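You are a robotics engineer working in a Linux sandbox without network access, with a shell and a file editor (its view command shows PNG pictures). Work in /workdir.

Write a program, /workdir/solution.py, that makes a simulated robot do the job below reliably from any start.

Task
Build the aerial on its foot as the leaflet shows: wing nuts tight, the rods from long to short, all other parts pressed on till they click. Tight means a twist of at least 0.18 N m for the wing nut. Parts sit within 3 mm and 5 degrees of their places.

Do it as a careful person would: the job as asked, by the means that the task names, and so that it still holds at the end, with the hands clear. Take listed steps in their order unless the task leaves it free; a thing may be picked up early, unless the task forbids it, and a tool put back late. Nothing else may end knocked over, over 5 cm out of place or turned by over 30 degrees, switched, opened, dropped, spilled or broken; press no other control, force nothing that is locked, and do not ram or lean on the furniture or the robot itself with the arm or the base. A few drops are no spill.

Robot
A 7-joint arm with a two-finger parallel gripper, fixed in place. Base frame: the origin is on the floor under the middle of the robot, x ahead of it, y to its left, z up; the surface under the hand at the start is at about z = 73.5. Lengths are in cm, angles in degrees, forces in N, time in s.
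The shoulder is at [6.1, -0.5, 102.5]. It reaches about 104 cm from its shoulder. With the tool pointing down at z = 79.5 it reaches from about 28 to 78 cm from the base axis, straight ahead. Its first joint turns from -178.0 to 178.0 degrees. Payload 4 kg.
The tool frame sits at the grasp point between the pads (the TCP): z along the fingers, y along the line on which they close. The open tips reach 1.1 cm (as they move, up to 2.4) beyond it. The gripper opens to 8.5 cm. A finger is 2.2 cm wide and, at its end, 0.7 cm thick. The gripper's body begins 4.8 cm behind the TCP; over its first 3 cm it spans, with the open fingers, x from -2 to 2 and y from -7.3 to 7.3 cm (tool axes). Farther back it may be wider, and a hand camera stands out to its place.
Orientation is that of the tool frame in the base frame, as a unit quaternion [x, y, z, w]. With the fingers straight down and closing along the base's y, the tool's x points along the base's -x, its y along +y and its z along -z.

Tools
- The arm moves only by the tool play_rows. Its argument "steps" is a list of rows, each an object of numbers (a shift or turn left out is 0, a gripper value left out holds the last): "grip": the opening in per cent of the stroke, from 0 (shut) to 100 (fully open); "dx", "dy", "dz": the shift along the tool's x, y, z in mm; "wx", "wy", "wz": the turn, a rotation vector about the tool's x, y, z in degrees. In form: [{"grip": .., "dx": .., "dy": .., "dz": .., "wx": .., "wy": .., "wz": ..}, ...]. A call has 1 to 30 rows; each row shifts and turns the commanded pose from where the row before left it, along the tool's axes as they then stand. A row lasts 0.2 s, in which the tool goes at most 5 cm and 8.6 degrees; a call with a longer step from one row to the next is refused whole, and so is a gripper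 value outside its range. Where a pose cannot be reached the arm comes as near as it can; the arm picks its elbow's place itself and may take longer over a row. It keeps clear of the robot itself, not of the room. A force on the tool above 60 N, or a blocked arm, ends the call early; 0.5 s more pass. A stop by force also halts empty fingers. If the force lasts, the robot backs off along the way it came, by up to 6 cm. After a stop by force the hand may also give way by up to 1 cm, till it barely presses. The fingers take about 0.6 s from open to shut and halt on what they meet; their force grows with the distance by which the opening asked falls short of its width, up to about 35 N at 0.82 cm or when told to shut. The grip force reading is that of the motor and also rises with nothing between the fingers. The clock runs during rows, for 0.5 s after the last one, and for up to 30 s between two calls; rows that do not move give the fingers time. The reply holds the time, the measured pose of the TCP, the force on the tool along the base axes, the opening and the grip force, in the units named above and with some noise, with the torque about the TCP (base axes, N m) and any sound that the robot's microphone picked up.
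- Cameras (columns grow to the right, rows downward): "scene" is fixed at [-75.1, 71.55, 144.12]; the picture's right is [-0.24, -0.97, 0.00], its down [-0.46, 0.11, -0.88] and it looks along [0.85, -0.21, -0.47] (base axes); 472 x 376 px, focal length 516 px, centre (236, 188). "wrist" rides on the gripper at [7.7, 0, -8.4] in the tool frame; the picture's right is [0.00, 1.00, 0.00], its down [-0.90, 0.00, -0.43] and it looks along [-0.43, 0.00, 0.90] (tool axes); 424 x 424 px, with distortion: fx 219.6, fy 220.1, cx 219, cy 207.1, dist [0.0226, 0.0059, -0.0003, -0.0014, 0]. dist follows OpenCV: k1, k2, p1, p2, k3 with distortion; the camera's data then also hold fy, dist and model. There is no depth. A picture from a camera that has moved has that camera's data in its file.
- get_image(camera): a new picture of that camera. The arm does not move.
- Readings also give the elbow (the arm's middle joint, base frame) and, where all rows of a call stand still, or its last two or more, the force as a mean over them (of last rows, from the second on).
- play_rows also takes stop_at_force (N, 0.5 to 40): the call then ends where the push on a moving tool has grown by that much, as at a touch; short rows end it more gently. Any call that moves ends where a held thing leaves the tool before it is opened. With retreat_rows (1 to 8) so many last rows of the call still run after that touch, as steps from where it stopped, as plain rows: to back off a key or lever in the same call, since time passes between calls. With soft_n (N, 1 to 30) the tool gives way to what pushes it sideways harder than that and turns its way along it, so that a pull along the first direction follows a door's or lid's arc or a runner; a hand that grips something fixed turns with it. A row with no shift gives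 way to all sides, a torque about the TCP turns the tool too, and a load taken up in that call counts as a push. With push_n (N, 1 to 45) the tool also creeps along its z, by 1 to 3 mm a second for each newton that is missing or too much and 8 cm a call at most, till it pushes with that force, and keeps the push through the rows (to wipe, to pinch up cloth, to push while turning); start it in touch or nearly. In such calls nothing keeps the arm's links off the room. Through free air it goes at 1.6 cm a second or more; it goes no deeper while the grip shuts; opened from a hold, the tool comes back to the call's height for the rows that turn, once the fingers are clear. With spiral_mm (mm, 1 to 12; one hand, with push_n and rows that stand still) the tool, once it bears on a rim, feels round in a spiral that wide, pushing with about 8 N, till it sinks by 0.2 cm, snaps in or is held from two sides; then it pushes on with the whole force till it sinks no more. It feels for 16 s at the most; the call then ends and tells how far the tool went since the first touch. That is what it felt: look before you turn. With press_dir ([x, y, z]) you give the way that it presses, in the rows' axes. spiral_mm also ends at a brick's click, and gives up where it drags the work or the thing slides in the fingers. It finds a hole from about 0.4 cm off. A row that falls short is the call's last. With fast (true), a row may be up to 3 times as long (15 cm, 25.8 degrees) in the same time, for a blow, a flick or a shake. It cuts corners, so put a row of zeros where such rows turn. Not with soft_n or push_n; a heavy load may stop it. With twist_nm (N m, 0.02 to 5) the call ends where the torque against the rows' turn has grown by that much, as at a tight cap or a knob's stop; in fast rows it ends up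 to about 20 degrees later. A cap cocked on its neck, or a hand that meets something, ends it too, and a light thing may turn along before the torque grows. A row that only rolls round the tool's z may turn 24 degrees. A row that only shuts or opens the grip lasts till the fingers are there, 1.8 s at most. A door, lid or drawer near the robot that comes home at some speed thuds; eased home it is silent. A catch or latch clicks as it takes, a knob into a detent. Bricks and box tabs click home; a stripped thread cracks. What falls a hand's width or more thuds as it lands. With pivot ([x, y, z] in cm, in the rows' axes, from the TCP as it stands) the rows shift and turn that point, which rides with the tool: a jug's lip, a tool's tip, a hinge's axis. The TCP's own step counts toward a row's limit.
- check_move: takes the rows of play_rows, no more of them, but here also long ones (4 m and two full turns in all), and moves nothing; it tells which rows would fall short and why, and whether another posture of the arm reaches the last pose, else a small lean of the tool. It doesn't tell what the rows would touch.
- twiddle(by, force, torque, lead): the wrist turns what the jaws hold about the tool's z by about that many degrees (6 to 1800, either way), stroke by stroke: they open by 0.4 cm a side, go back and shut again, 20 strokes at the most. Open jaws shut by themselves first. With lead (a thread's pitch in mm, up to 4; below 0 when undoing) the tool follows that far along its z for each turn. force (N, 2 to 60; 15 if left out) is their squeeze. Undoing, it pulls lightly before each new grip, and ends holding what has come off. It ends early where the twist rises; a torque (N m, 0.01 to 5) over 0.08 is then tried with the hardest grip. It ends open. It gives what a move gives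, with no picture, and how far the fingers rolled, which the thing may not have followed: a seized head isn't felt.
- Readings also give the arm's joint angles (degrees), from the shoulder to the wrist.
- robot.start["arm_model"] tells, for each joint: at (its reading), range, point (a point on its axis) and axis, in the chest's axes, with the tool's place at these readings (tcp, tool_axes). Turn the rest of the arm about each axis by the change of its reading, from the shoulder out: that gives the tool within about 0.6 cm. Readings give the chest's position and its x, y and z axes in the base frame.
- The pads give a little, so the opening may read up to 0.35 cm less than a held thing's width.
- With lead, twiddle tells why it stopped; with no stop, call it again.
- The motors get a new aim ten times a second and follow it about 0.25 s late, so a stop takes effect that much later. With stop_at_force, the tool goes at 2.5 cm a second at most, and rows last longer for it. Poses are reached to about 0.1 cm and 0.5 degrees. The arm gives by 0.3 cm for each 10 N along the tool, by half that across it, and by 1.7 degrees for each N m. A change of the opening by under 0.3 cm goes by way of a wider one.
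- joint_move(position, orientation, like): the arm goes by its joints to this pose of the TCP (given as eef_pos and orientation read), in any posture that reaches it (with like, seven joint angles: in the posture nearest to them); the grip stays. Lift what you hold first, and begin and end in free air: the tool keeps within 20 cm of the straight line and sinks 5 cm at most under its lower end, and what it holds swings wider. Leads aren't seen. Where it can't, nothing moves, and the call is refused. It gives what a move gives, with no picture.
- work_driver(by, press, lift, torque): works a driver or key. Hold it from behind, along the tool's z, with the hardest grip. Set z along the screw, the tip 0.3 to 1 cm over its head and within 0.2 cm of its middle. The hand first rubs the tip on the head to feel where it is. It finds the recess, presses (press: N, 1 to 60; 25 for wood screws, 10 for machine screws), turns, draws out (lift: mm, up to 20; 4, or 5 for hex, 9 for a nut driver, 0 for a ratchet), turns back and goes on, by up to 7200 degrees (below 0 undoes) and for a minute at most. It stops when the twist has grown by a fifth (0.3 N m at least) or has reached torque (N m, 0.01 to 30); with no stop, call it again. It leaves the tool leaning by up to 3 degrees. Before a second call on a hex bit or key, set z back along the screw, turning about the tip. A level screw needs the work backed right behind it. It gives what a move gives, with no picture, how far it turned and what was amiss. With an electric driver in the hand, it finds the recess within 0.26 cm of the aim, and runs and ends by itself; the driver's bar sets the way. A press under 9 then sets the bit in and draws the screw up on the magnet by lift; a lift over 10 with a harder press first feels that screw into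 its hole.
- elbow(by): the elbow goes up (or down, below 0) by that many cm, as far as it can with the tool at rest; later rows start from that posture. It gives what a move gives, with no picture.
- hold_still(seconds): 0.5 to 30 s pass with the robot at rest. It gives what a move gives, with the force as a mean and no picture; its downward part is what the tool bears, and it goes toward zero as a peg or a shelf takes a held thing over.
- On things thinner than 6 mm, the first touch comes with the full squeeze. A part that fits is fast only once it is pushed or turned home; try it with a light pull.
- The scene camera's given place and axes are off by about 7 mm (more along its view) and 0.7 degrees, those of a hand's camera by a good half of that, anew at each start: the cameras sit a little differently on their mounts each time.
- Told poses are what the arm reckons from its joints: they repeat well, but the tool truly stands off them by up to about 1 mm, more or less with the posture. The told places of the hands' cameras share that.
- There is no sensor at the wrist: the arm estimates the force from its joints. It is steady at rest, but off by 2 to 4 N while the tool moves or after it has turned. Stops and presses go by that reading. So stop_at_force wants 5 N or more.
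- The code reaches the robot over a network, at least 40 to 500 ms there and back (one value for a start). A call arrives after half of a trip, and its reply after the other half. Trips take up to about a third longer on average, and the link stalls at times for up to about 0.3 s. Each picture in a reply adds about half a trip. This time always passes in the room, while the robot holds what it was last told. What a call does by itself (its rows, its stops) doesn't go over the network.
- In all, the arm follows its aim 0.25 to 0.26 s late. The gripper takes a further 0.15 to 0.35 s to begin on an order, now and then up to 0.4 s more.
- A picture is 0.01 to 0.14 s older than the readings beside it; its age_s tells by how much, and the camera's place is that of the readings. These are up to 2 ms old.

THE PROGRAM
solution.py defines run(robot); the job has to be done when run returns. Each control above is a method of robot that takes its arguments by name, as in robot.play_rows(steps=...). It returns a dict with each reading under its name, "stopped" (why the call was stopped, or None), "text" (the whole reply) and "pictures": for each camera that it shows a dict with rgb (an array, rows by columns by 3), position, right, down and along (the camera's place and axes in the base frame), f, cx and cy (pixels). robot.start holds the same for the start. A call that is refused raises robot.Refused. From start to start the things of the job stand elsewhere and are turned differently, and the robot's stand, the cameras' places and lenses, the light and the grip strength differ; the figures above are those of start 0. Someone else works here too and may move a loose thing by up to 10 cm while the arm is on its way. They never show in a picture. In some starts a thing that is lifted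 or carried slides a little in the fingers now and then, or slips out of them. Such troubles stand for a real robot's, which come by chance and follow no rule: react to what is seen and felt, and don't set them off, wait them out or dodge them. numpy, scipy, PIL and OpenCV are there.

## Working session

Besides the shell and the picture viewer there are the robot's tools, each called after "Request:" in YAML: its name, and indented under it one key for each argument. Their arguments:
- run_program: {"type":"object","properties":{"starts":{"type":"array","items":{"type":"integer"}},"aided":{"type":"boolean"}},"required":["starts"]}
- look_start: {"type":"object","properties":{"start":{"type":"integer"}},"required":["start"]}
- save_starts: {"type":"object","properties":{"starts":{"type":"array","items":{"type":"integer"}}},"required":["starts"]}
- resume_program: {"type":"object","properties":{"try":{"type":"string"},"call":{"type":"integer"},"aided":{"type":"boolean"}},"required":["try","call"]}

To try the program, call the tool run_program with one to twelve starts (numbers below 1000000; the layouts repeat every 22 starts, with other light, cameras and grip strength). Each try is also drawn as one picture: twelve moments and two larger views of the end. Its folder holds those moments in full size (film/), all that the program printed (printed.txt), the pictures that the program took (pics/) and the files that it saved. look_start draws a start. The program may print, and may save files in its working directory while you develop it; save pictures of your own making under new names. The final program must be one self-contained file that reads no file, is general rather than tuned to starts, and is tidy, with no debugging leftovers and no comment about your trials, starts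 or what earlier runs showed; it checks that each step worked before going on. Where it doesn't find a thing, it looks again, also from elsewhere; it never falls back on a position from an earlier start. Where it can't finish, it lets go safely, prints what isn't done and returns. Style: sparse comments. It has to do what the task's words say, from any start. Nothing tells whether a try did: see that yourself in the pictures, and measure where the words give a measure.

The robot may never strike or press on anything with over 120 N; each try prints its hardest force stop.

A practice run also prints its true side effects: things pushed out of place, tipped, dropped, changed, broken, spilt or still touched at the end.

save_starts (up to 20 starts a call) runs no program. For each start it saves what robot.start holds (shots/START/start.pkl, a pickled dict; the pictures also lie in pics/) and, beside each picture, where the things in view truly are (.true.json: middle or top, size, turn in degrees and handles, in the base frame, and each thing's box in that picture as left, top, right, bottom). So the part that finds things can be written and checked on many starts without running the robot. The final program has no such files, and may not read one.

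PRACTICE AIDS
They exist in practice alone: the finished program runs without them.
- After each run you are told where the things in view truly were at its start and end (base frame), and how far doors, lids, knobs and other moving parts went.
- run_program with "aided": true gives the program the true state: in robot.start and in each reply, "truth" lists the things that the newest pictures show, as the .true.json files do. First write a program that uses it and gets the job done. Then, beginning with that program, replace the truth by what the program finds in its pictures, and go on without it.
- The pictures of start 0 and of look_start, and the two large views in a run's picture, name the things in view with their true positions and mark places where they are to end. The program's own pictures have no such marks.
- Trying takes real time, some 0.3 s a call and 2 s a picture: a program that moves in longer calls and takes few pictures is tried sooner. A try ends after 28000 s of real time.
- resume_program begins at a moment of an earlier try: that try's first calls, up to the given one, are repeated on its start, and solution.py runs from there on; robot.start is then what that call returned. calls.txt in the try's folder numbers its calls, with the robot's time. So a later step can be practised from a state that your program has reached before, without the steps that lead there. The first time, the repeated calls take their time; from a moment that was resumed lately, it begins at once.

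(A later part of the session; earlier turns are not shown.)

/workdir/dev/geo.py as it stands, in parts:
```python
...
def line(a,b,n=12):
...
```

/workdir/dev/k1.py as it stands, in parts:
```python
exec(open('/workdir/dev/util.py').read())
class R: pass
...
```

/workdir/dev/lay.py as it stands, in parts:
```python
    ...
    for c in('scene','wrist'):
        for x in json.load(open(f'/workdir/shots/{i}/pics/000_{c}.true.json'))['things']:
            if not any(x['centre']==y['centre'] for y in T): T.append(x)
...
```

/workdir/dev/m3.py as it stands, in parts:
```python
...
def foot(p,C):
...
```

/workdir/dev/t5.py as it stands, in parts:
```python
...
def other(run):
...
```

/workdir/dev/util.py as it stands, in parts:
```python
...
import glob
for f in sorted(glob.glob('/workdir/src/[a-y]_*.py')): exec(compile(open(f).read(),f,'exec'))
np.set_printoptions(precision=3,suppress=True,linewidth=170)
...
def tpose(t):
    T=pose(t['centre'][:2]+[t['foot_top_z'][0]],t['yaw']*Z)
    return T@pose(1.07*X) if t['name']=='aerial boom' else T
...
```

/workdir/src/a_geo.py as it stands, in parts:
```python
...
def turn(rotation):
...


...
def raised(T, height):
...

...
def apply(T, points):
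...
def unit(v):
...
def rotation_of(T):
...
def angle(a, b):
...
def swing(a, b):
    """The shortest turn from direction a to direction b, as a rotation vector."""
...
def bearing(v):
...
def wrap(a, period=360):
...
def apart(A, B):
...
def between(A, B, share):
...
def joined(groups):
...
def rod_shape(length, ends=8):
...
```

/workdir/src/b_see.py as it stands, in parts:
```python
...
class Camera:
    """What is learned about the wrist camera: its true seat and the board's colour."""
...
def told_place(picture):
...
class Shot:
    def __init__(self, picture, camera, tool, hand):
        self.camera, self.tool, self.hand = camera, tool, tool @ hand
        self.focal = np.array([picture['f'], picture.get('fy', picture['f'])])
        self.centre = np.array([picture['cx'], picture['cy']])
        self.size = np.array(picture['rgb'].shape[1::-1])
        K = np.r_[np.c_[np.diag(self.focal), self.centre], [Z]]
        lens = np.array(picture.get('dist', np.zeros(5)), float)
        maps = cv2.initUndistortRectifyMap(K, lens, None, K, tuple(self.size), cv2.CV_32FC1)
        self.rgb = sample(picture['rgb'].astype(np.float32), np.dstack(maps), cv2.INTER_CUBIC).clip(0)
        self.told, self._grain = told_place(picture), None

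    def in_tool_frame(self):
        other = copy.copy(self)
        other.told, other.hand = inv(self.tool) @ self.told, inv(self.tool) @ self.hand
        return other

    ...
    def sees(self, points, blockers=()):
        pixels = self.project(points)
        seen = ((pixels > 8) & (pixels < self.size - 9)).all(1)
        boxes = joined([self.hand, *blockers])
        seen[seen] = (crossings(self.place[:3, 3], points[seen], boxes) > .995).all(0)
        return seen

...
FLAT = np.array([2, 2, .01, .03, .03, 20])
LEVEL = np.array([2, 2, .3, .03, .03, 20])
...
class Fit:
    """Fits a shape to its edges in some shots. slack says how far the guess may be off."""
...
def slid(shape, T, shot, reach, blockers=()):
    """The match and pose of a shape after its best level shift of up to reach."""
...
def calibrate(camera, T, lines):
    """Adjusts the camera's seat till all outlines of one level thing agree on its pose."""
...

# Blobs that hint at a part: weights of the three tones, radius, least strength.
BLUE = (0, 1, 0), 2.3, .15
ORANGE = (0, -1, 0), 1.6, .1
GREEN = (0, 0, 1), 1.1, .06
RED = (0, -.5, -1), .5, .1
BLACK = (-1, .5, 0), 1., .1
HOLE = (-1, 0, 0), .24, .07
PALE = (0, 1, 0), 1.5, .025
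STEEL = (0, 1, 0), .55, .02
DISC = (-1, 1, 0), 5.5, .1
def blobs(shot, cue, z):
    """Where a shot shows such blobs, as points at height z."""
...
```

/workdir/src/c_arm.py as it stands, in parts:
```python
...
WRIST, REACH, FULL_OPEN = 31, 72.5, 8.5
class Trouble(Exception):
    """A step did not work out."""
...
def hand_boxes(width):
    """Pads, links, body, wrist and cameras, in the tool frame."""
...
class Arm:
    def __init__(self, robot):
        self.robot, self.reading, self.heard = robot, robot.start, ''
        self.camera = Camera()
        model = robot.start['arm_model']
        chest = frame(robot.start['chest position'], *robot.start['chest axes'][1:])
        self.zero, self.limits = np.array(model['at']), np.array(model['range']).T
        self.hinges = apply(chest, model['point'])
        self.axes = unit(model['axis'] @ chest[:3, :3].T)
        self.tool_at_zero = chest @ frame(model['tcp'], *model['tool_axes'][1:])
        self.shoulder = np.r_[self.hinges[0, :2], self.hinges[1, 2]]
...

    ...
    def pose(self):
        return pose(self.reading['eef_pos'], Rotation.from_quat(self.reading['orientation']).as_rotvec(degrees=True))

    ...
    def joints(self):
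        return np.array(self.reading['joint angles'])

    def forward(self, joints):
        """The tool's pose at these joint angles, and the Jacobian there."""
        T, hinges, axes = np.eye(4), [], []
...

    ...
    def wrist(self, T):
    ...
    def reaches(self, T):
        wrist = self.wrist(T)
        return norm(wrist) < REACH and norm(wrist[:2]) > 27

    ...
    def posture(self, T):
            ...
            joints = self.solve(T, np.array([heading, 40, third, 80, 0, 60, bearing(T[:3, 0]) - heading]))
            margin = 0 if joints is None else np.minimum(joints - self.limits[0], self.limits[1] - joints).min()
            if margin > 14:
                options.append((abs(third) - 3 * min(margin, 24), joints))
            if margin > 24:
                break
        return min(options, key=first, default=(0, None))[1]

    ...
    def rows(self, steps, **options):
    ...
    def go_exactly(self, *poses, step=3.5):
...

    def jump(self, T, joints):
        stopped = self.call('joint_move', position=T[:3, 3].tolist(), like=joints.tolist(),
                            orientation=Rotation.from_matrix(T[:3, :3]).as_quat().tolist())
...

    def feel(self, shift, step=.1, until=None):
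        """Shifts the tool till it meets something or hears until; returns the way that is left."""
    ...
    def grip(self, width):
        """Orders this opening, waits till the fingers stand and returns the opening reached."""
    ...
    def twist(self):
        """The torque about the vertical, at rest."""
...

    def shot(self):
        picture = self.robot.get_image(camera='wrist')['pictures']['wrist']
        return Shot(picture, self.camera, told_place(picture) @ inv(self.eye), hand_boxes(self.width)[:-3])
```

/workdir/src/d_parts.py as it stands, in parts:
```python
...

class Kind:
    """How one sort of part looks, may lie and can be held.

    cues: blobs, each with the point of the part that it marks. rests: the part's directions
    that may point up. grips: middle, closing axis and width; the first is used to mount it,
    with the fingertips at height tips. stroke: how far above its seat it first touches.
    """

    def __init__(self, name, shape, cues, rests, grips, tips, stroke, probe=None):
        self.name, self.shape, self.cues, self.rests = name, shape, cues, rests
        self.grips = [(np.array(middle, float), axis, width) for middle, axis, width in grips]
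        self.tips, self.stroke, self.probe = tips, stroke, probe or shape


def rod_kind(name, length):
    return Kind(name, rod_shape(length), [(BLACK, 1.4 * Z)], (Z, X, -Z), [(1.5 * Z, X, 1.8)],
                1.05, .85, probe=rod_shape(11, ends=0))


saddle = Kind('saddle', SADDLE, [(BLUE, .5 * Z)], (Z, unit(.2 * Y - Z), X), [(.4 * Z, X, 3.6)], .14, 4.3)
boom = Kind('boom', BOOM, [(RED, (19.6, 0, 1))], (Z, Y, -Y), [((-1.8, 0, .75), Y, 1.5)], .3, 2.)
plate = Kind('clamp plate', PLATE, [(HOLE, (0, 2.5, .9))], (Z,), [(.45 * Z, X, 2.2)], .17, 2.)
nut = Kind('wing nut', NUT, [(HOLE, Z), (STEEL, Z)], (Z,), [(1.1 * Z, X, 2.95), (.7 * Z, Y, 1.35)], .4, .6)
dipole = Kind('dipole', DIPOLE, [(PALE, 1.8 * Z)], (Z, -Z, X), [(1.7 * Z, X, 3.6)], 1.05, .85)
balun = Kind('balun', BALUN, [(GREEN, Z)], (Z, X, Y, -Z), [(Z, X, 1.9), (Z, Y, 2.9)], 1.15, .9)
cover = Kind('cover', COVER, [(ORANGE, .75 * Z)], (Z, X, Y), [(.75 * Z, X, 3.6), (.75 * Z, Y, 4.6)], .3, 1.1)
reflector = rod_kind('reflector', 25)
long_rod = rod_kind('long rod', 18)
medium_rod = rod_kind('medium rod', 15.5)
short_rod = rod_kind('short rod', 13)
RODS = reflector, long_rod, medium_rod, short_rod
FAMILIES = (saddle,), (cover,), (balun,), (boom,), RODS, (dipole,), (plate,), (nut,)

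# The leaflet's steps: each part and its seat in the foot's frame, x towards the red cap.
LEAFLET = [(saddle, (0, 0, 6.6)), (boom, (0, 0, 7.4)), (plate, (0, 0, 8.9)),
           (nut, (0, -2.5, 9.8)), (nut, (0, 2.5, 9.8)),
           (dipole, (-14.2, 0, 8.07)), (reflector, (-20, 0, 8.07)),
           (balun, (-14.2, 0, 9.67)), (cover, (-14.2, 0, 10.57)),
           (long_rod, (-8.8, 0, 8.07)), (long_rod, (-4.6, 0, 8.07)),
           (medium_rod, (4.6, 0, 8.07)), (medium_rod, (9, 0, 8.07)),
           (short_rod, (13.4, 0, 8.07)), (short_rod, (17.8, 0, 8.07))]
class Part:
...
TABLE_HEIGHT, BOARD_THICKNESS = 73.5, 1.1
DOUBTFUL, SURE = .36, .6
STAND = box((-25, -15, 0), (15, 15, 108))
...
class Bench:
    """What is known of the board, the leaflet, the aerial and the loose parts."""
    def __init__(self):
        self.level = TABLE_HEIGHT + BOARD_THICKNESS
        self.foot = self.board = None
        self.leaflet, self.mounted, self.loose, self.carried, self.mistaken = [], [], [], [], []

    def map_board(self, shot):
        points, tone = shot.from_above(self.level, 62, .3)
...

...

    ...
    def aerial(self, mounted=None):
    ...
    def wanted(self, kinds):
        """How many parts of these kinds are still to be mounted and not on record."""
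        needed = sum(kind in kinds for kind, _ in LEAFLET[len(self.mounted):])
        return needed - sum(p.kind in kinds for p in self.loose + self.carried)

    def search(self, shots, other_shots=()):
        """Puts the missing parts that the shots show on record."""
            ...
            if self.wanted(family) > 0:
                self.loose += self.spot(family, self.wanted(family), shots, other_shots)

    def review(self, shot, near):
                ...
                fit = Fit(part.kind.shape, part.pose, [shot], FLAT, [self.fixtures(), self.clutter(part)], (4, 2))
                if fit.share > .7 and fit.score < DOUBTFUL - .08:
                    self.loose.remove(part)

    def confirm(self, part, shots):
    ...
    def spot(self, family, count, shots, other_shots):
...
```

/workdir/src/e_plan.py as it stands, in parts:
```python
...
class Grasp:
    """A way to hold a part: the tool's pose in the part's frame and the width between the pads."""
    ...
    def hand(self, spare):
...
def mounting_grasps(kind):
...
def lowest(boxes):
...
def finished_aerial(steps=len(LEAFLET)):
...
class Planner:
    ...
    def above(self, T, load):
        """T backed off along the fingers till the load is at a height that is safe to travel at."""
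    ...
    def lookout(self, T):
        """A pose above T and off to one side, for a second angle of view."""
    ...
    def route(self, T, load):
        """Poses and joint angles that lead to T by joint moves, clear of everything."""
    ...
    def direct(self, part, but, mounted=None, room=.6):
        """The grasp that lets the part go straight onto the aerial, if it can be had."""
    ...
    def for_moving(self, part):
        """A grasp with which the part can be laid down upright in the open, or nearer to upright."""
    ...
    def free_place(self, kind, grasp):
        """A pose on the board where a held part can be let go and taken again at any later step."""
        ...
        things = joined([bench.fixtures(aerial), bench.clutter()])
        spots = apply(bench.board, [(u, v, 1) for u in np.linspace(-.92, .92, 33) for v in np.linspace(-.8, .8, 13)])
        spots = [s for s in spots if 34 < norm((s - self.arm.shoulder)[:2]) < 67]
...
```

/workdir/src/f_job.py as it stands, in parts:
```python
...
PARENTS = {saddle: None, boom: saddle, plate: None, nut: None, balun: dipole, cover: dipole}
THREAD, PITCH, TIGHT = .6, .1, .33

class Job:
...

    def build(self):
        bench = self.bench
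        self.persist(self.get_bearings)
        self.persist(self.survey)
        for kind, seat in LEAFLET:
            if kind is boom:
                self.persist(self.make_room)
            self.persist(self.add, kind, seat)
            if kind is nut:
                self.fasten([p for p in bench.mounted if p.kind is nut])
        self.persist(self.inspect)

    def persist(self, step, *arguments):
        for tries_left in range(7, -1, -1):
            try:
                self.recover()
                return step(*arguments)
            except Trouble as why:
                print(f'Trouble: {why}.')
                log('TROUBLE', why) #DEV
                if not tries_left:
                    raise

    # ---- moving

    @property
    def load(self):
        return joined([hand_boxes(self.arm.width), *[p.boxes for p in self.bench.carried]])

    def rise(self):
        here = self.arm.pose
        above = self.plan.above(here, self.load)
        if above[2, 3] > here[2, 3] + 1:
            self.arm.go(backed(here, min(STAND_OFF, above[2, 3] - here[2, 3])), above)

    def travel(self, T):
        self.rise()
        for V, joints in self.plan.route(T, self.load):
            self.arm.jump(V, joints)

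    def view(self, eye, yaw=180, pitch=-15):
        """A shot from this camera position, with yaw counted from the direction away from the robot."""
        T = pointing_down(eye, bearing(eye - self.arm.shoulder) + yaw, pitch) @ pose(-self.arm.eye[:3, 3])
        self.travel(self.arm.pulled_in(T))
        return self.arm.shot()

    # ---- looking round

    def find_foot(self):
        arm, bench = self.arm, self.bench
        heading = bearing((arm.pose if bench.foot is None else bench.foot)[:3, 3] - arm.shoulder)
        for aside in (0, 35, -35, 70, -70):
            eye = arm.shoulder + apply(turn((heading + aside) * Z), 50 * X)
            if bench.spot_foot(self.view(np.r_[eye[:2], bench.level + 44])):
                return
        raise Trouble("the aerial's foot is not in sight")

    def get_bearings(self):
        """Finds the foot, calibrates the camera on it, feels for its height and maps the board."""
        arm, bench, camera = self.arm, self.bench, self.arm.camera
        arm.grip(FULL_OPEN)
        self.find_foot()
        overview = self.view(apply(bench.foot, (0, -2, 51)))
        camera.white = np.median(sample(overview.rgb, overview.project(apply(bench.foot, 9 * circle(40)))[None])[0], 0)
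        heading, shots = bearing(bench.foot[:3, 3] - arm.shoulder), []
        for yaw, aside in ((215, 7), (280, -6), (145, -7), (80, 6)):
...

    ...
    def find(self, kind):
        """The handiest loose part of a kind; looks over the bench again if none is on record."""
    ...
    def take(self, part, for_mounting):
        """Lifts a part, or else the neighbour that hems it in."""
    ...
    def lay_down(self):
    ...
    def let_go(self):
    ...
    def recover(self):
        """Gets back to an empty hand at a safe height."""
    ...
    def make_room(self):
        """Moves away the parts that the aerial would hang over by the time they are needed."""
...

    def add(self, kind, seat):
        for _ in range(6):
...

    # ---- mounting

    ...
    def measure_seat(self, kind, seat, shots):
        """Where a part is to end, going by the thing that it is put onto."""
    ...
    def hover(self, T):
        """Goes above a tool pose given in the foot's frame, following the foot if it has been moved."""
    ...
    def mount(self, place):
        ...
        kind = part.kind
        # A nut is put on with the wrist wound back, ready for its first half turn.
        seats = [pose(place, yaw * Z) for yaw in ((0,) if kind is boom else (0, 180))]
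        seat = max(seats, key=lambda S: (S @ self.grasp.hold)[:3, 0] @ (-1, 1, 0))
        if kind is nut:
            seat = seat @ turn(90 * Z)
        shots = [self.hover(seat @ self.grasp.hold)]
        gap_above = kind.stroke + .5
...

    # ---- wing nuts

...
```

```bash
cd /workdir && python3 - <<'E'
p='/workdir/src/f_job.py'; s=open(p).read()
s=s[:s.index('    # ---- wing nuts')]+'''    def inspect(self):
        """Looks over the aerial from two sides and strikes off what neither shows in its place."""
        bench = self.bench
        self.arm.grip(FULL_OPEN)
        shots = [self.view(apply(bench.foot, (u, 2, 34))) for u in (-9, 9)]
        bench.track_foot(shots[0])
        bench.mounted = [p for p in bench.mounted if not p.kind.clicks or bench.sits(p, shots)]

    # ---- wing nuts

    def wind_back(self, stud):
        if self.arm.wound < -45:
            self.arm.grip(PAST_WINGS)
            self.arm.roll(-180, stud)

    def seize_hub(self, stud):
        for _ in range(7):
            self.wind_back(stud)
            if 1 < self.arm.grip(0) < 1.7:
                return True
            self.arm.grip(PAST_WINGS)
            self.arm.roll(30, stud)
        return False

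    def run_down(self, stud, degrees):
        """Spins a nut by its wing tips, so lightly that the fingers slip off once it is snug."""
        arm, turned = self.arm, 0
        while turned < degrees - 1:
            self.wind_back(stud + max(THREAD - PITCH * turned / 360, 0) * Z)
            by = min(degrees - turned, arm.wound + 90)
            turned += by
            place = stud + max(THREAD - PITCH * turned / 360, 0) * Z
            if arm.grip(2.5) < 2.8 or arm.roll(by, place, twist_nm=.7) or arm.width < 2.8:
                log('snug', turned, arm.width, arm.reading['stopped']) #DEV
                if turned > 300 * THREAD / PITCH:
                    break
                if not self.seize_hub(place):
                    raise Trouble('the wing nut has come off its stud')
                arm.grip(PAST_WINGS)
                arm.roll(-90 if arm.wound < 0 else 90, place)
        arm.grip(PAST_WINGS)

    def tighten(self, part):
        """Turns a nut by its hub, a little at a time, till letting go takes enough torque off the hand."""
        arm, bench = self.arm, self.bench
        hold = max(mounting_grasps(nut), key=lambda g: -(part.pose @ g.hold)[0, 0]).hold
        shot = self.hover(part.pose @ hold)
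        T = self.measure_seat(nut, part.pose, [shot]) @ hold
        stud, torque = T[:3, 3], 1.
        arm.grip(PAST_WINGS)
        arm.go_exactly(raised(T, 2.5))
        if arm.feel(-2.5 * Z, .3) > .3:
            raise Trouble('the fingers met something beside the wing nut')
        for _ in range(60):
            if not self.seize_hub(stud):
                break
            arm.roll(40 if torque < .1 else 18, stud, step=6)
            loaded = arm.twist()
            arm.grip(2.4)
            torque = loaded - arm.twist()
            log('torque', torque, arm.wound) #DEV
            if torque > TIGHT:
                self.tight.append(part)
                return
        bench.mounted.remove(part)
        if 1 < arm.grip(0) < 1.7:
            self.grasp = Grasp(hold @ turn(90 * Z), nut.grips[1][2])
            bench.carried = [Part(nut, inv(self.grasp.hold))]
        else:
            arm.grip(PAST_WINGS)
        raise Trouble('the wing nut has not taken its thread')


def run(robot):
    job = Job(robot)
    try:
        job.build()
        print('The aerial is built.')
    except Trouble:
        job.give_up()
'''
a=s.index('    def build(self)'); b=s.index('    def persist')
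s=s[:a]+'''    def build(self):
        self.persist(self.get_bearings)
        self.persist(self.survey)
        for _ in range(3):
            while self.bench.todo:
                self.persist(self.next_step)
            self.persist(self.inspect)
            if not self.bench.todo:
                return
        raise Trouble('parts keep coming off')

    def next_step(self):
        nuts = [p for p in self.bench.mounted if p.kind is nut]
        slack = [p for p in nuts if p not in self.tight]
        if len(nuts) == 2 and slack:
            return self.tighten(slack[-1])
        kind, place = self.bench.todo[0]
        if kind is boom:
            self.make_room()
        for _ in range(6):
            self.take(self.find(kind), True)
            if self.grasp.for_mounting:
                return self.mount(place)
            self.lay_down()
        raise Trouble(f'the {kind.name} does not come to lie upright')

'''+s[b:]
a=s.index('    def add(self'); b=s.index('    # ---- mounting')
s=s[:a]+s[b:]
s=s.replace('''                if not tries_left:
                    raise
''','''                if not tries_left:
                    raise

    def give_up(self):
        try:
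            self.recover()
        except Trouble as why:
            print(f'The hand could not be freed: {why}.')
        print('Not mounted:', ', '.join(kind.name for kind, _ in self.bench.todo) or 'nothing')
        print(f'Wing nuts tight: {len(self.tight)} of 2')
''')
s=s.replace('''        # A nut is put on with the wrist wound back, ready for its first half turn.
        seats = [pose(place, yaw * Z) for yaw in ((0,) if kind is boom else (0, 180))]
        seat = max(seats, key=lambda S: (S @ self.grasp.hold)[:3, 0] @ (-1, 1, 0))
        if kind is nut:
            seat = seat @ turn(90 * Z)
''','''        # The camera goes on the far side; with a nut the wrist starts wound back for a half turn.
        seats = [pose(place, yaw * Z) for yaw in {boom: (0,), nut: (90, 270)}.get(kind, (0, 180))]
        seat = max(seats, key=lambda S: (S @ self.grasp.hold)[:3, 0] @ (-1, 1, 0))
''')
s=s.replace('''        if kind is nut:
            arm.roll(180, apply(T @ part.pose, 0 * Z))
        self.let_go()
        bench.mounted.append(Part(kind, seat))
        if kind is not nut:
            self.rise()
            if not bench.sits(bench.mounted[-1], [arm.shot()]):
                bench.mounted.pop()
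                raise Trouble(f'the {kind.name} is not in its place')
''','''        if kind is nut:
            # The plate rocks on the boom, so the first nut only goes down till the plate is level.
            bench.carried, second = [], any(p.kind is nut for p in bench.mounted)
            self.run_down(np.r_[(T @ part.pose)[:2, 3], T[2, 3]], 360 * THREAD / PITCH + (1080 if second else -90))
        else:
            self.let_go()
            self.rise()
            if not bench.sits(Part(kind, seat), [arm.shot()]):
                raise Trouble(f'the {kind.name} is not in its place')
        bench.mounted.append(Part(kind, seat))
        log('MOUNTED', Part(kind, bench.foot @ seat)) #DEV
''')
s=s.replace("THREAD, PITCH, TIGHT = .6, .1, .33","THREAD, PITCH, TIGHT, PAST_WINGS = .6, .1, .33, 3.6")
open(p,'w').write(s)

p='/workdir/src/c_arm.py'; s=open(p).read()
s=s.replace('''    def forward(self, joints):''','''    @property
    def wound(self):
        """How far a tool that points down is turned anticlockwise from having its camera on the far side."""
        return wrap(bearing(self.pose[:3, 0]) - bearing(self.wrist(self.pose)))

    def forward(self, joints):''')
s=s.replace('''    def jump(self, T, joints):
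''','''    def roll(self, degrees, place, step=22.6, **options):
        """Rolls the tool about its fingers on its way to a place."""
        T, shares = self.pose, np.linspace(0, 1, int(abs(degrees) / step) + 2)
        way = [pose(s * (place - T[:3, 3])) @ T @ turn(s * degrees * Z) for s in shares]
        steps = [inv(A) @ B for A, B in zip(way, way[1:])]
        return self.rows(steps, **options)

    def jump(self, T, joints):
        """Goes to T by the joints, in stages where the tool would stray far from the straight line."""
        halfway = (self.joints + joints) / 2
        middle = self.forward(halfway)[0]
        if apart(middle, between(self.pose, T, .5))[0] > 14 or middle[2, 3] < min(self.pose[2, 3], T[2, 3]) - 3.5:
            self.jump(middle, halfway)
            return self.jump(T, joints)
''')
s=s.replace('''    def shot(self):
        picture = self.robot.get_image(camera='wrist')['pictures']['wrist']
        return Shot(picture, self.camera, told_place(picture) @ inv(self.eye), hand_boxes(self.width)[:-3])
''','''    def shot(self, carried=()):
        picture = self.robot.get_image(camera='wrist')['pictures']['wrist']
        tool = told_place(picture) @ inv(self.eye)
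        return Shot(picture, self.camera, tool, hand_boxes(self.width)[:-3], [p.boxes for p in carried])
''')
open(p,'w').write(s)

p='/workdir/src/b_see.py'; s=open(p).read()
s=s.replace('''    def __init__(self, picture, camera, tool, hand):
        self.camera, self.tool, self.hand = camera, tool, tool @ hand
''','''    def __init__(self, picture, camera, tool, hand, carried=()):
        self.camera, self.tool, self.hand = camera, tool, hand
        self.in_front = tool @ joined([hand, *carried])
''')
s=s.replace("other.told, other.hand = inv(self.tool) @ self.told, inv(self.tool) @ self.hand","other.told, other.in_front = inv(self.tool) @ self.told, self.hand")
s=s.replace("joined([self.hand, *blockers])","joined([self.in_front, *blockers])")
s=s.replace('''

# Blobs that hint''','''

def calibrated_foot(camera, T, shots):
    for _ in range(2):
        fits = [Fit(FOOT, slid(FOOT, T, s, 1.5)[1], [s], LEVEL) for s in shots]
        log('cal', *[f.score for f in fits]) #DEV
        lines = [f.lines[0] for f in fits if f.score > .45]
        if len(lines) < len(shots) - 1:
            raise Trouble('the foot is not seen clearly from all sides')
        T = calibrate(camera, T, lines)
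    return T


# Blobs that hint''')
open(p,'w').write(s)

p='/workdir/src/d_parts.py'; s=open(p).read()
a=s.index('class Kind:'); b=s.index('RODS = ')
s=s[:a]+'''class Kind:
    """How one sort of part looks, may lie, can be held and goes on.

    cues: blobs, each with the point of the part that it marks. rests: the part's directions
    that may point up. grips: middle, closing axis and width; the first is used to mount it,
    with the fingertips at height tips. tubes: middle and width of round places to hold it by.
    stroke: how far above its seat it can first touch.
    """

    def __init__(self, name, shape, cues, rests, grips, tips, stroke, clicks=False, tubes=(), probe=None):
        self.name, self.shape, self.cues, self.rests = name, shape, cues, rests
        self.grips = [(np.array(middle, float), axis, width) for middle, axis, width in grips]
        self.tips, self.stroke, self.clicks = tips, stroke, clicks
        self.tubes, self.probe = tubes, probe or shape


def rod_kind(name, length):
    tubes = [((0, y, ROD_AXIS), .7) for y in (-5.3, -3.4, 3.4, 5.3)]
    return Kind(name, rod_shape(length), [(BLACK, 1.4 * Z)], (Z, X, -Z), [(1.5 * Z, X, 1.8)],
                tips=1.05, stroke=.85, clicks=True, tubes=tubes, probe=rod_shape(11, ends=0))


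saddle = Kind('saddle', SADDLE, [(BLUE, .5 * Z)], (Z, unit(.2 * Y - Z), X),
              [(.4 * Z, X, 3.6)], tips=.15, stroke=4.3)
boom = Kind('boom', BOOM, [(RED, (19.6, 0, 1))], (Z, Y, -Y),
            [((-1.8, 0, .75), axis, 1.5) for axis in (Y, Z)], tips=.3, stroke=2.)
plate = Kind('clamp plate', PLATE, [(HOLE, (0, 2.5, .9))], (Z,),
             [(.45 * Z, X, 2.2)], tips=.18, stroke=2.)
nut = Kind('wing nut', NUT, [(HOLE, Z), (STEEL, Z)], (Z,),
           [(1.1 * Z, X, 2.95), (.7 * Z, Y, 1.35)], tips=.45, stroke=1.1)
dipole = Kind('dipole', DIPOLE, [(PALE, 1.8 * Z)], (Z, -Z, X), [(1.7 * Z, X, 3.6)], tips=1.05, stroke=.85,
              clicks=True, tubes=[((x, y, 1.22), .6) for x in (-1.4, 1.4) for y in (-4.2, 4.2)])
balun = Kind('balun', BALUN, [(GREEN, Z)], (Z, X, Y, -Z),
             [(Z, X, 1.9), (Z, Y, 2.9), (Z, Z, 2)], tips=1.15, stroke=.9, clicks=True)
cover = Kind('cover', COVER, [(ORANGE, .75 * Z)], (Z, X, Y),
             [(.75 * Z, X, 3.6), (.75 * Z, Y, 4.6)], tips=.3, stroke=1.1, clicks=True)
reflector = rod_kind('reflector', 25)
long_rod = rod_kind('long rod', 18)
medium_rod = rod_kind('medium rod', 15.5)
short_rod = rod_kind('short rod', 13)
'''+s[b:]
s=s.replace('''    def map_board(self, shot):''','''    @property
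    def todo(self):
        return [(kind, place) for kind, place in LEAFLET
                if not any(p.kind is kind and np.allclose(p.pose[:3, 3], place) for p in self.mounted)]

    def landmarks(self):
        """Shapes, their poses on the foot and what hides them; the last shows best how the foot is turned."""
        parts = [p for p in self.mounted if p.kind in (saddle, boom)][-1:]
        return [(FOOT, np.eye(4), joined([p.boxes for p in self.mounted])),
                *[(p.kind.shape, p.pose, joined([q.boxes for q in self.mounted if q is not p])) for p in parts]]

    def spot_foot(self, shot):
        shape, base, hiding = self.landmarks()[-1]
        fits = []
        for seed in blobs(shot, DISC, self.level + 1):
            facing = bearing(seed) - 90 if self.foot is None else bearing(self.foot[:3, 0])
            rough = Fit(FOOT, slid(FOOT, pose(seed - Z, facing * Z), shot, 3.5)[1], [shot])
            if rough.score > .25:
                turns = [rough.pose @ turn(yaw * Z) for yaw in range(-90, 90, 3)]
                T = max((slid(shape, T @ base, shot, .4, [T @ hiding]) for T in turns), key=first)[1]
                fit = Fit(shape, T, [shot], FLAT, [T @ inv(base) @ hiding])
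                fits.append((fit.score * min(rough.share / .7, 1), fit.pose @ inv(base)))
        score, T = max(fits, key=first, default=(0, None))
        log('foot', *[f[0] for f in fits]) #DEV
        self.foot = T if score > LIKELY else self.foot
        return score > LIKELY

    def track_foot(self, shot):
        """Follows small shifts of the foot; tells whether it is still about where it was."""
        for shape, base, hiding in self.landmarks():
            blockers = [self.foot @ hiding]
            fit = Fit(shape, slid(shape, self.foot @ base, shot, .8, blockers)[1], [shot], FLAT, blockers)
            log('track', fit.score, fit.share, delta(inv(self.foot @ base) @ fit.pose)) #DEV
            if fit.share > .25 and fit.score < DOUBTFUL:
                return False
        if fit.share > .25:
            self.foot = fit.pose @ inv(base)
        return True

    def sits(self, part, shots):
        """Whether the shots agree with a part being in its place on the aerial."""
        T = self.foot @ part.pose
        fit = Fit(part.kind.shape, T, shots, FLAT, [self.aerial([p for p in self.mounted if p is not part])])
        log('sits', part.kind.name, fit.score, fit.share, delta(inv(T) @ fit.pose)) #DEV
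        return fit.share < .3 or fit.score > DOUBTFUL - .08 and np.less(apart(T, fit.pose), (.3, 5)).all()

    def map_board(self, shot):''')
s=s.replace("LEAFLET[len(self.mounted):]","self.todo")
s=s.replace("DOUBTFUL, SURE = .36, .6","DOUBTFUL, LIKELY, SURE = .36, .48, .6")
s=s.replace("        self.foot = self.board = None\n","        self.foot, self.board, self.surveys = None, None, 0\n")
s=s.replace('''    def search(self, shots, other_shots=()):''','''    def search(self, shots, other_shots=(), least=DOUBTFUL):''')
s=s.replace('''                self.loose += self.spot(family, self.wanted(family), shots, other_shots)
''','''                found = self.spot(family, self.wanted(family), shots, other_shots)
                log('search', *found) if len(shots) == 1 else 0 #DEV
                self.loose += [p for p in found if p.score > least]
''')
s=s.replace('''                if fit.share > .7 and fit.score < DOUBTFUL - .08:
''','''                if fit.share > .7 and fit.score < DOUBTFUL - .08:
                    log('gone', part, fit.score) #DEV
''')
open(p,'w').write(s)
E
cat > src/z_dev.py <<'E'


import os, pickle, time, traceback
NM={'saddle':'boom saddle','boom':'aerial boom','clamp plate':'clamp plate','wing nut':'wing nut','dipole':'dipole loop','balun':'balun block','cover':'dipole cover','reflector':'reflector rod','long rod':'long director rod','medium rod':'medium director rod','short rod':'short director rod'}
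HT={'saddle':1.5,'boom':1.5,'clamp plate':.9,'wing nut':1.8,'dipole':2.5,'balun':2,'cover':1.5}
class DEV: truth=[]; t=0; n=0; out=None; job=None
def delta(T): return np.r_[T[:3,3],rotation_of(T)]
def show(a):
    if isinstance(a,Part):
        name=NM[a.kind.name] if a.kind else 'aerial foot'
        c=apply(a.pose,[-1.07*(a.kind is boom),0,HT.get(a.kind.name,2.2)/2 if a.kind else 5.45])
        s='<%s %.2f (%.1f,%.1f) t%.0f'%(a.kind.name[:6] if a.kind else 'foot',a.score,*c[:2],angle(a.pose[:3,2],Z))
        T=[t for t in DEV.truth if t['name']==name]
        if T:
            t=min(T,key=lambda t:round(norm(c-t['centre'])/3)); e=c-t['centre']
            s+=' e%.2f,%.2f,%.2f y%.0f'%(*e,wrap(bearing(a.pose[:3,0])-t['yaw'],180))+(' T%d'%t['tilt'] if t['tilt'] else '')
        return s+'>'
    if isinstance(a,np.ndarray): return '['+' '.join(('%.2f'%v if abs(v)<10 else '%.0f'%v).replace('0.','.') for v in a)+']'
    if isinstance(a,float): return '%.2f'%a
    return str(a)[:110]
def log(*a):
    s='%4.0f #%d '%(DEV.t,DEV.n-1)+' '.join(show(x) for x in a)
    if DEV.out: DEV.out.write(s+'\n'); DEV.out.flush()
    elif os.environ.get('LOG'): print(s)
def state(job):
    b=job.bench; f=lambda L:[(p.kind.name,p.pose,p.score) for p in L]
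    return dict(level=b.level,foot=None if b.foot is None else b.foot.copy(),board=b.board,leaflet=b.leaflet,mounted=f(b.mounted),loose=f(b.loose),carried=f(b.carried),seat=job.arm.camera.seat,white=job.arm.camera.white,hold=job.grasp and (job.grasp.hold,job.grasp.width))
class Spy:
    def __init__(s,r): s.r=r; s.start=r.start; s.Refused=r.Refused; s.calls=open('calls.log','w'); s.w=r.start['width']
    def __getattr__(s,name):
        def f(**k):
            r=getattr(s.r,name)(**k)
            if name=='get_image':
                T=r.get('truth') or []
                DEV.truth=T+[t for t in DEV.truth if t not in T][:40]
                d=dict(r['pictures']['wrist'],truth=T,width=s.w,t=DEV.t,state=state(DEV.job)); DEV.n+=1
                with open('shots.pk','ab') as o: pickle.dump(d,o)
            else:
                DEV.t=r['time']; s.w=r['width']
                o={a:b for a,b in k.items() if a not in('steps','position','orientation','like')}
                print(r['time'],name,len(k.get('steps',[])),k.get('steps',[{}])[0].get('grip',''),o or '',r['eef_pos'],'F',r['contact_force'],'T',r['torque'],'w',r['width'],r['gripper_force'],'j',[round(v) for v in r['joint angles']],r.get('heard',''),(r['stopped'] or '')[:70],'REACH' if 'out of reach' in r['text'] else '',file=s.calls,flush=True)
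                if r.get('heard') and r['heard']!='snap': log('HEARD',r['heard'])
            return r
        return f
_init=Job.__init__
def _spy_init(s,r): _init(s,r); DEV.job=s
Job.__init__=_spy_init
_run=run
def run(robot):
    DEV.out=open('log.txt','w')
    try: _run(Spy(robot))
    except Exception: log('CRASH'); DEV.out.write(traceback.format_exc()); print('CRASH')
    import resource
    log('END cpu',time.process_time(),'MB',resource.getrusage(0).ru_maxrss//1000)
E
cat > mk.sh <<'E'
#!/bin/sh
# ./mk.sh dev [extra.py] | ./mk.sh final
cd /workdir
if [ "$1" = final ]; then cat src/[a-y]_*.py | grep -v '#DEV' > solution.py; else cat src/[a-z]_*.py $2 > solution.py; fi
python3 -m py_compile solution.py && wc -l solution.py
E
chmod +x mk.sh; ./mk.sh dev
python3 - <<'E'
p='/workdir/dev/util.py'; s=open(p).read()
s=s.replace("[a-y]_*.py","[a-z]_*.py")
s+='''
KINDS={k.name:k for k,_ in LEAFLET}
def records(run):
    f=open(glob.glob('/workdir/runs/'+run+'/shots.pk')[0],'rb'); out=[]
    while True:
        try: out.append(pickle.load(f))
        except EOFError: return out
def restore(d):
    s=d['state']; cam=Camera(); cam.seat=s['seat'].copy(); cam.white=s['white']; b=Bench()
    for k in ('level','foot','board','leaflet'): setattr(b,k,s[k])
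    for k in ('mounted','loose','carried'): setattr(b,k,[Part(KINDS[n],T,sc) for n,T,sc in s[k]])
    DEV.truth=d['truth']
    return cam,b
class FakeRobot: start=pickle.load(open('/workdir/shots/0/start.pkl','rb'))
ARM=Arm(FakeRobot)
def mkshot(d,cam):
    s=Shot(d,cam,d.get('tool',told_place(d)@inv(ARM.eye)),hand_boxes(d['width'])[:-3],[T@KINDS[n].shape.solids for n,T,_ in d['state']['carried']]); s.tag='%.0f'%d['t']; s.truth=d['truth']; return s
'''
open(p,'w').write(s)
p='/workdir/src/z_dev.py'; s=open(p).read()
s=s.replace("state=state(DEV.job))","state=state(DEV.job),tool=told_place(r['pictures']['wrist'])@inv(DEV.job.arm.eye))")
open(p,'w').write(s)
E
cat > dev/p1.py <<'E'
exec(open('/workdir/dev/util.py').read())
import json
INV={v:KINDS[k] for k,v in NM.items()}
for i in map(int,sys.argv[1:]):
    T=[]
    for c in('scene','wrist'):
        for x in json.load(open(f'/workdir/shots/{i}/pics/000_{c}.true.json'))['things']:
            if not any(x['centre']==y['centre'] for y in T): T.append(x)
    b=Bench(); b.foot=tpose(T[0]); b.board=b.foot@box((-43,-22.5,-1.1),(43,15.5,0)); b.leaflet=[[b.foot@pose(19*Y,-28*X)@box((-22,0,-1),(22,15,30))]]
    for t in T[1:]:
        if t['name'] in INV:
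            P=tpose(t); k=INV[t['name']]
            if t['tilt']>60: P=P@turn(round(t['tilt']/90)*90*Y); P=raised(P,t['foot_top_z'][0]-lowest(P@k.shape.solids))
            elif t['tilt']>5: continue
            b.loose.append(Part(k,P))
    arm=Arm(FakeRobot); pl=Planner(arm,b); out=[]; t0=time.time()
    def goto(T,load):
        try:
            r=pl.route(T,load)
            if len(r)>1: out.append('detour%d'%len(r))
        except Trouble: out.append('NOWAY'); return
        arm.reading=dict(arm.reading,**{'eef_pos':T[:3,3],'orientation':Rotation.from_matrix(T[:3,:3]).as_quat(),'joint angles':r[-1][1],'width':3.})
    def fetch(p,g):
        T=p.pose@g.hold; load=joined([g.hand(0),inv(T)@p.boxes]); goto(pl.lookout(T),g.hand(0)); goto(pl.above(T,load),g.hand(0)); b.loose.remove(p); return load
    def move(p):
        t=time.time(); g=pl.for_moving(p)
        if not g: out.append('NOGRASP '+p.kind.name); b.loose.remove(p); return
        load=fetch(p,g); P=pl.free_place(p.kind,g); goto(pl.above(P@g.hold,load),load)
        out.append('%s w%.1f s%.0f>%.0f t%.0f (%.0f,%.0f) %.1fs'%(p.kind.name[:4],g.width,angle((p.pose@g.hold)[:3,2],-Z),angle((P@g.hold)[:3,2],-Z),angle(P[:3,2],Z),*(inv(b.foot)@P)[:2,3],time.time()-t))
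        P=P@turn(swing(np.round(P[2,:3]),P[2,:3])); b.loose.append(Part(p.kind,raised(P,b.level-lowest(P@p.kind.shape.solids))))
    kinds=[k for k,_ in LEAFLET]
    for kind,place in LEAFLET:
        if kind is boom:
            for p in list(b.loose):
                A=finished_aerial(kinds.index(p.kind)+kinds.count(p.kind)-1)
                if gap(raised(p.boxes,7),b.aerial(A),10.)<9 and p.kind is not boom and not pl.direct(p,p,A,1.2): move(p)
            out.append('|')
        for _ in range(4):
            c=[p for p in b.loose if p.kind is kind]
            if not c: break
            p=min(c,key=lambda p:norm(p.middle-arm.shoulder)); g=pl.direct(p,p)
            if g:
                load=fetch(p,g); S=max([pose(place,y*Z) for y in {boom:(0,),nut:(90,270)}.get(kind,(0,180))],key=lambda S:(S@g.hold)[:3,0]@(-1,1,0))
                goto(pl.above(b.foot@S@g.hold,load),load); break
            move(p)
        b.mounted.append(Part(kind,pose(place)))
    print(i,'%.0fs'%(time.time()-t0),'; '.join(out))
E
python3 dev/p1.py 0 1 2 3 4 5 6 7 8 9 10 > /tmp/o1 2>&1 & python3 dev/p1.py 11 12 13 14 15 16 17 18 19 20 21 >/tmp/o2 2>&1; wait; cat /tmp/o1 /tmp/o2 | cut -c1-300
```

```text
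1670 solution.py
0 8s wing w3.0 s0>0 t0 (-32,-19) 0.5s; balu w1.9 s0>0 t0 (-40,-14) 0.3s; cove w3.6 s0>0 t0 (-40,-4) 0.3s; long w1.8 s0>0 t0 (40,-19) 2.1s; medi w1.8 s0>0 t0 (27,-4) 1.8s; |; medi w1.8 s10>10 t0 (30,4) 1.4s; shor w1.8 s20>20 t0 (40,-4) 0.9s
1 9s clam w2.2 s0>0 t0 (32,-19) 0.1s; refl w1.8 s0>0 t0 (-32,-16) 2.1s; long w1.8 s0>0 t0 (40,-14) 1.9s; medi w1.8 s0>0 t0 (25,-19) 2.3s; |; balu w2.9 s10>10 t0 (12,-19) 0.3s; shor w1.8 s0>0 t0 (40,-1) 1.4s
2 5s clam w2.2 s0>0 t0 (30,-19) 0.1s; balu w1.9 s0>0 t0 (-40,-19) 0.3s; long w1.8 s0>0 t0 (40,-19) 2.0s; medi w1.8 s0>0 t0 (-30,-19) 2.1s; |
3 7s clam w2.2 s0>0 t0 (32,-16) 0.1s; wing w1.4 s0>0 t0 (-37,-19) 0.3s; balu w1.9 s0>0 t0 (-27,-19) 0.3s; medi w1.8 s0>0 t0 (27,-3) 1.9s; |; wing w3.0 s10>10 t0 (27,-19) 0.2s; long w1.8 s10>10 t0 (40,-16) 1.4s; medi w1.8 s10>10 t0 (30,-4) 1.4s; shor w0.7 s33>33 t0 (35,-9) 0.6s
4 6s clam w2.2 s0>0 t0 (30,-19) 0.1s; wing w3.0 s10>10 t0 (-40,-19) 0.2s; medi w1.8 s0>0 t0 (37,-19) 1.7s; |; wing w3.0 s10>10 t0 (15,-16) 0.2s; long w1.8 s10>10 t0 (25,-19) 1.3s; medi w1.8 s20>20 t0 (37,-16) 1.3s; shor w0.7 s29>29 t0 (32,-11) 0.5s
5 5s balu w1.9 s0>0 t0 (30,-19) 0.3s; cove w3.6 s0>0 t0 (-30,-19) 0.3s; medi w1.8 s0>0 t0 (40,-19) 2.1s; |; wing w3.0 s20>20 t0 (17,-16) 0.2s; long w0.7 s21>21 t0 (27,-19) 0.7s; shor w1.8 s10>10 t0 (35,-3) 1.3s
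6 7s balu w1.9 s10>10 t0 (30,-19) 0.2s; cove w3.6 s0>0 t0 (-27,4) 0.2s; long w1.8 s0>0 t0 (40,-19) 1.8s; medi w1.8 s0>0 t0 (27,-9) 2.0s; |; refl w1.8 s10>10 t0 (-40,-4) 1.0s; shor w0.7 s9>9 t0 (40,-1) 0.9s
7 6s clam w2.2 s0>0 t0 (32,-19) 0.1s; balu w1.9 s0>0 t0 (-30,-9) 0.2s; long w1.8 s10>10 t0 (-32,-19) 1.3s; medi w1.8 s0>0 t0 (40,-19) 1.4s; |; wing w3.0 s10>10 t0 (-7,-19) 0.2s; wing w1.4 s10>10 t0 (-7,-19) 0.2s; dipo w3.6 s10>10 t0 (-7,-19) 0.9s; medi w1.8 s20>20 t0 (37,-16) 1.1s; shor w0.7 s36>36 
8 7s clam w2.2 s0>0 t0 (30,-19) 0.1s; wing w3.0 s10>10 t0 (-32,-19) 0.2s; long w1.8 s0>0 t0 (-40,-19) 1.5s; medi w1.8 s0>0 t0 (25,-11) 1.9s; |; wing w1.4 s10>10 t0 (15,-16) 0.1s; NOGRASP long rod; medi w1.8 s10>10 t0 (40,-11) 1.3s; shor w0.7 s27>27 t0 (37,-9) 0.6s
9 7s balu w1.9 s0>0 t0 (-30,-19) 0.3s; cove w3.6 s0>0 t0 (-27,7) 0.3s; medi w1.8 s0>0 t0 (32,-19) 2.0s; |; long w1.8 s10>10 t0 (22,-16) 1.0s; medi w1.8 s10>10 t0 (22,-16) 1.3s; shor w1.8 s10>10 t0 (40,-4) 1.3s
10 7s clam w2.2 s0>0 t0 (32,-19) 0.1s; balu w1.9 s0>0 t0 (-30,-9) 0.2s; cove w3.6 s0>0 t0 (-35,-19) 0.2s; long w1.8 s0>0 t0 (40,-16) 1.6s; medi w1.8 s0>0 t0 (25,-19) 2.2s; |; dipo w3.6 s10>10 t0 (-35,4) 1.3s; shor w0.7 s18>18 t0 (37,-1) 0.8s
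11 9s wing w3.0 s0>0 t0 (-30,-9) 0.2s; cove w3.6 s0>0 t0 (-30,-19) 0.2s; long w1.8 s0>0 t0 (40,-19) 1.5s; medi w1.8 s0>0 t0 (25,-19) 1.8s; |; wing w3.0 s10>10 t0 (-7,-19) 0.2s; dipo w3.6 s0>0 t0 (-7,-19) 0.9s; long w1.8 s10>10 t0 (40,-14) 1.8s; medi w1.8 s10>10 t0 (40,-14) 1.3s; shor w0.7 s27>27 t0 
12 8s clam w2.2 s0>0 t0 (30,-19) 0.1s; cove w3.6 s0>0 t0 (-27,12) 0.3s; long w1.8 s0>0 t0 (40,-19) 1.5s; medi w1.8 s0>0 t0 (25,-11) 2.5s; |; wing w1.4 s20>20 t0 (15,-19) 0.1s; long w1.8 s10>10 t0 (37,-16) 1.3s; medi w1.8 s20>20 t0 (20,-16) 1.3s; shor w0.7 s27>27 t0 (30,-4) 0.8s
13 6s clam w2.2 s0>0 t0 (32,-19) 0.2s; balu w1.9 s0>0 t0 (-30,-6) 0.3s; cove w3.6 s0>0 t0 (-30,-19) 0.2s; long w1.8 s0>0 t0 (40,-9) 1.9s; medi w1.8 s0>0 t0 (20,-14) 2.1s; |; NOGRASP long rod; shor w0.7 s27>27 t0 (32,-1) 0.7s
14 7s long w1.8 s0>0 t0 (30,-19) 2.0s; medi w1.8 s0>0 t0 (-40,-19) 2.0s; |; wing w3.0 s10>10 t0 (17,-16) 0.2s; refl w1.8 s10>10 t0 (-32,4) 1.4s; balu w1.9 s0>0 t0 (-37,4) 0.2s; shor w1.8 s20>20 t0 (40,-9) 0.9s
15 6s clam w2.2 s0>0 t0 (32,-19) 0.1s; cove w3.6 s0>0 t0 (-32,-19) 0.3s; long w1.8 s20>20 t0 (-40,-14) 1.8s; medi w1.8 s0>0 t0 (25,-19) 1.9s; |; medi w1.8 s20>20 t0 (40,-14) 0.9s; shor w1.8 s30>30 t0 (32,-6) 0.7s
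16 10s wing w3.0 s0>0 t0 (30,-19) 0.3s; balu w1.9 s0>0 t0 (-27,-19) 0.2s; cove w3.6 s0>0 t0 (40,-19) 1.5s; long w1.8 s0>0 t0 (22,-19) 1.8s; medi w1.8 s0>0 t0 (-10,-19) 2.1s; |; long w1.8 s10>10 t0 (40,-14) 1.4s; medi w1.8 s30>30 t0 (40,-14) 0.7s; shor w1.8 s20>20 t0 (30,-4) 1.3s
17 7s clam w2.2 s0>0 t0 (-32,-19) 0.2s; balu w1.9 s10>10 t0 (37,-19) 0.3s; cove w3.6 s0>0 t0 (-27,-11) 0.8s; long w1.8 s0>0 t0 (25,12) 2.3s; medi w1.8 s0>0 t0 (27,-6) 2.3s; |; boom w1.5 s20>20 t0 (-12,-11) 0.4s
18 4s clam w2.2 s0>0 t0 (30,-19) 0.2s; balu w1.9 s0>0 t0 (-30,-19) 0.3s; cove w3.6 s0>0 t0 (-40,-19) 0.3s; medi w1.8 s0>0 t0 (25,9) 2.4s; |; boom w1.5 s20>20 t0 (-12,-11) 0.4s
19 7s dipo w3.6 s10>10 t0 (-32,-1) 1.2s; cove w3.6 s0>0 t0 (-40,-19) 0.3s; long w1.8 s0>0 t0 (30,-19) 2.1s; medi w1.8 s0>0 t0 (25,9) 2.3s; |; refl w1.8 s30>30 t0 (-37,-6) 0.7s
20 7s clam w2.2 s0>0 t0 (30,-19) 0.2s; wing w3.0 s0>0 t0 (-30,-6) 0.2s; long w1.8 s0>0 t0 (-32,-16) 1.9s; medi w1.8 s0>0 t0 (27,-9) 2.2s; |; shor w0.7 s9>56 t115 (40,-9) 0.5s; shor w0.7 s18>59 t13 (37,-1) 1.8s
21 8s clam w2.2 s0>0 t0 (27,-19) 0.1s; cove w4.6 s10>10 t0 (-27,-19) 0.4s; long w1.8 s0>0 t0 (37,-6) 1.7s; medi w1.8 s0>0 t0 (-40,12) 2.3s; |; dipo w0.6 s0>0 t0 (2,-19) 0.7s; long w0.7 s21>21 t0 (25,-19) 0.7s; shor w1.8 s10>10 t0 (32,-1) 1.3s
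```

```bash
cd /workdir && python3 - <<'E'
p='/workdir/src/c_arm.py'; s=open(p).read()
s=s.replace('''            margin = 0 if joints is None else np.minimum(joints - self.limits[0], self.limits[1] - joints).min()
            if margin > 14:
                options.append((abs(third) - 3 * min(margin, 24), joints))
            if margin > 24:
                break
''','''            spare = -1 if joints is None else np.minimum(joints - self.limits[0], self.limits[1] - joints).min()
            if spare > 0:
                options.append((abs(third) - 3 * min(spare, 8), joints))
            if spare > 8:
                break
''')
s=s.replace('''        self.zero, self.limits = np.array(model['at']), np.array(model['range']).T
''','''        self.zero = np.array(model['at'])
        self.limits = np.transpose(model['range']) - np.outer(SIDES, (14, 8, 14, 4, 14, 6, 15))
''')
s=s.replace("norm(wrist[:2]) > 27","norm(wrist[:2]) > 26")
open(p,'w').write(s)
p='/workdir/src/e_plan.py'; s=open(p).read()
s=s.replace("np.linspace(-.8, .8, 13)","np.linspace(-.68, .8, 12)")
open(p,'w').write(s)
E
python3 dev/p1.py 17 | cut -c1-300; ./mk.sh dev
```

```text
17 6s clam w2.2 s0>0 t0 (-32,-16) 0.2s; cove w3.6 s0>0 t0 (-27,-9) 0.8s; long w1.8 s0>0 t0 (25,12) 2.2s; medi w1.8 s0>0 t0 (27,-6) 2.3s; |
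1671 solution.py
```

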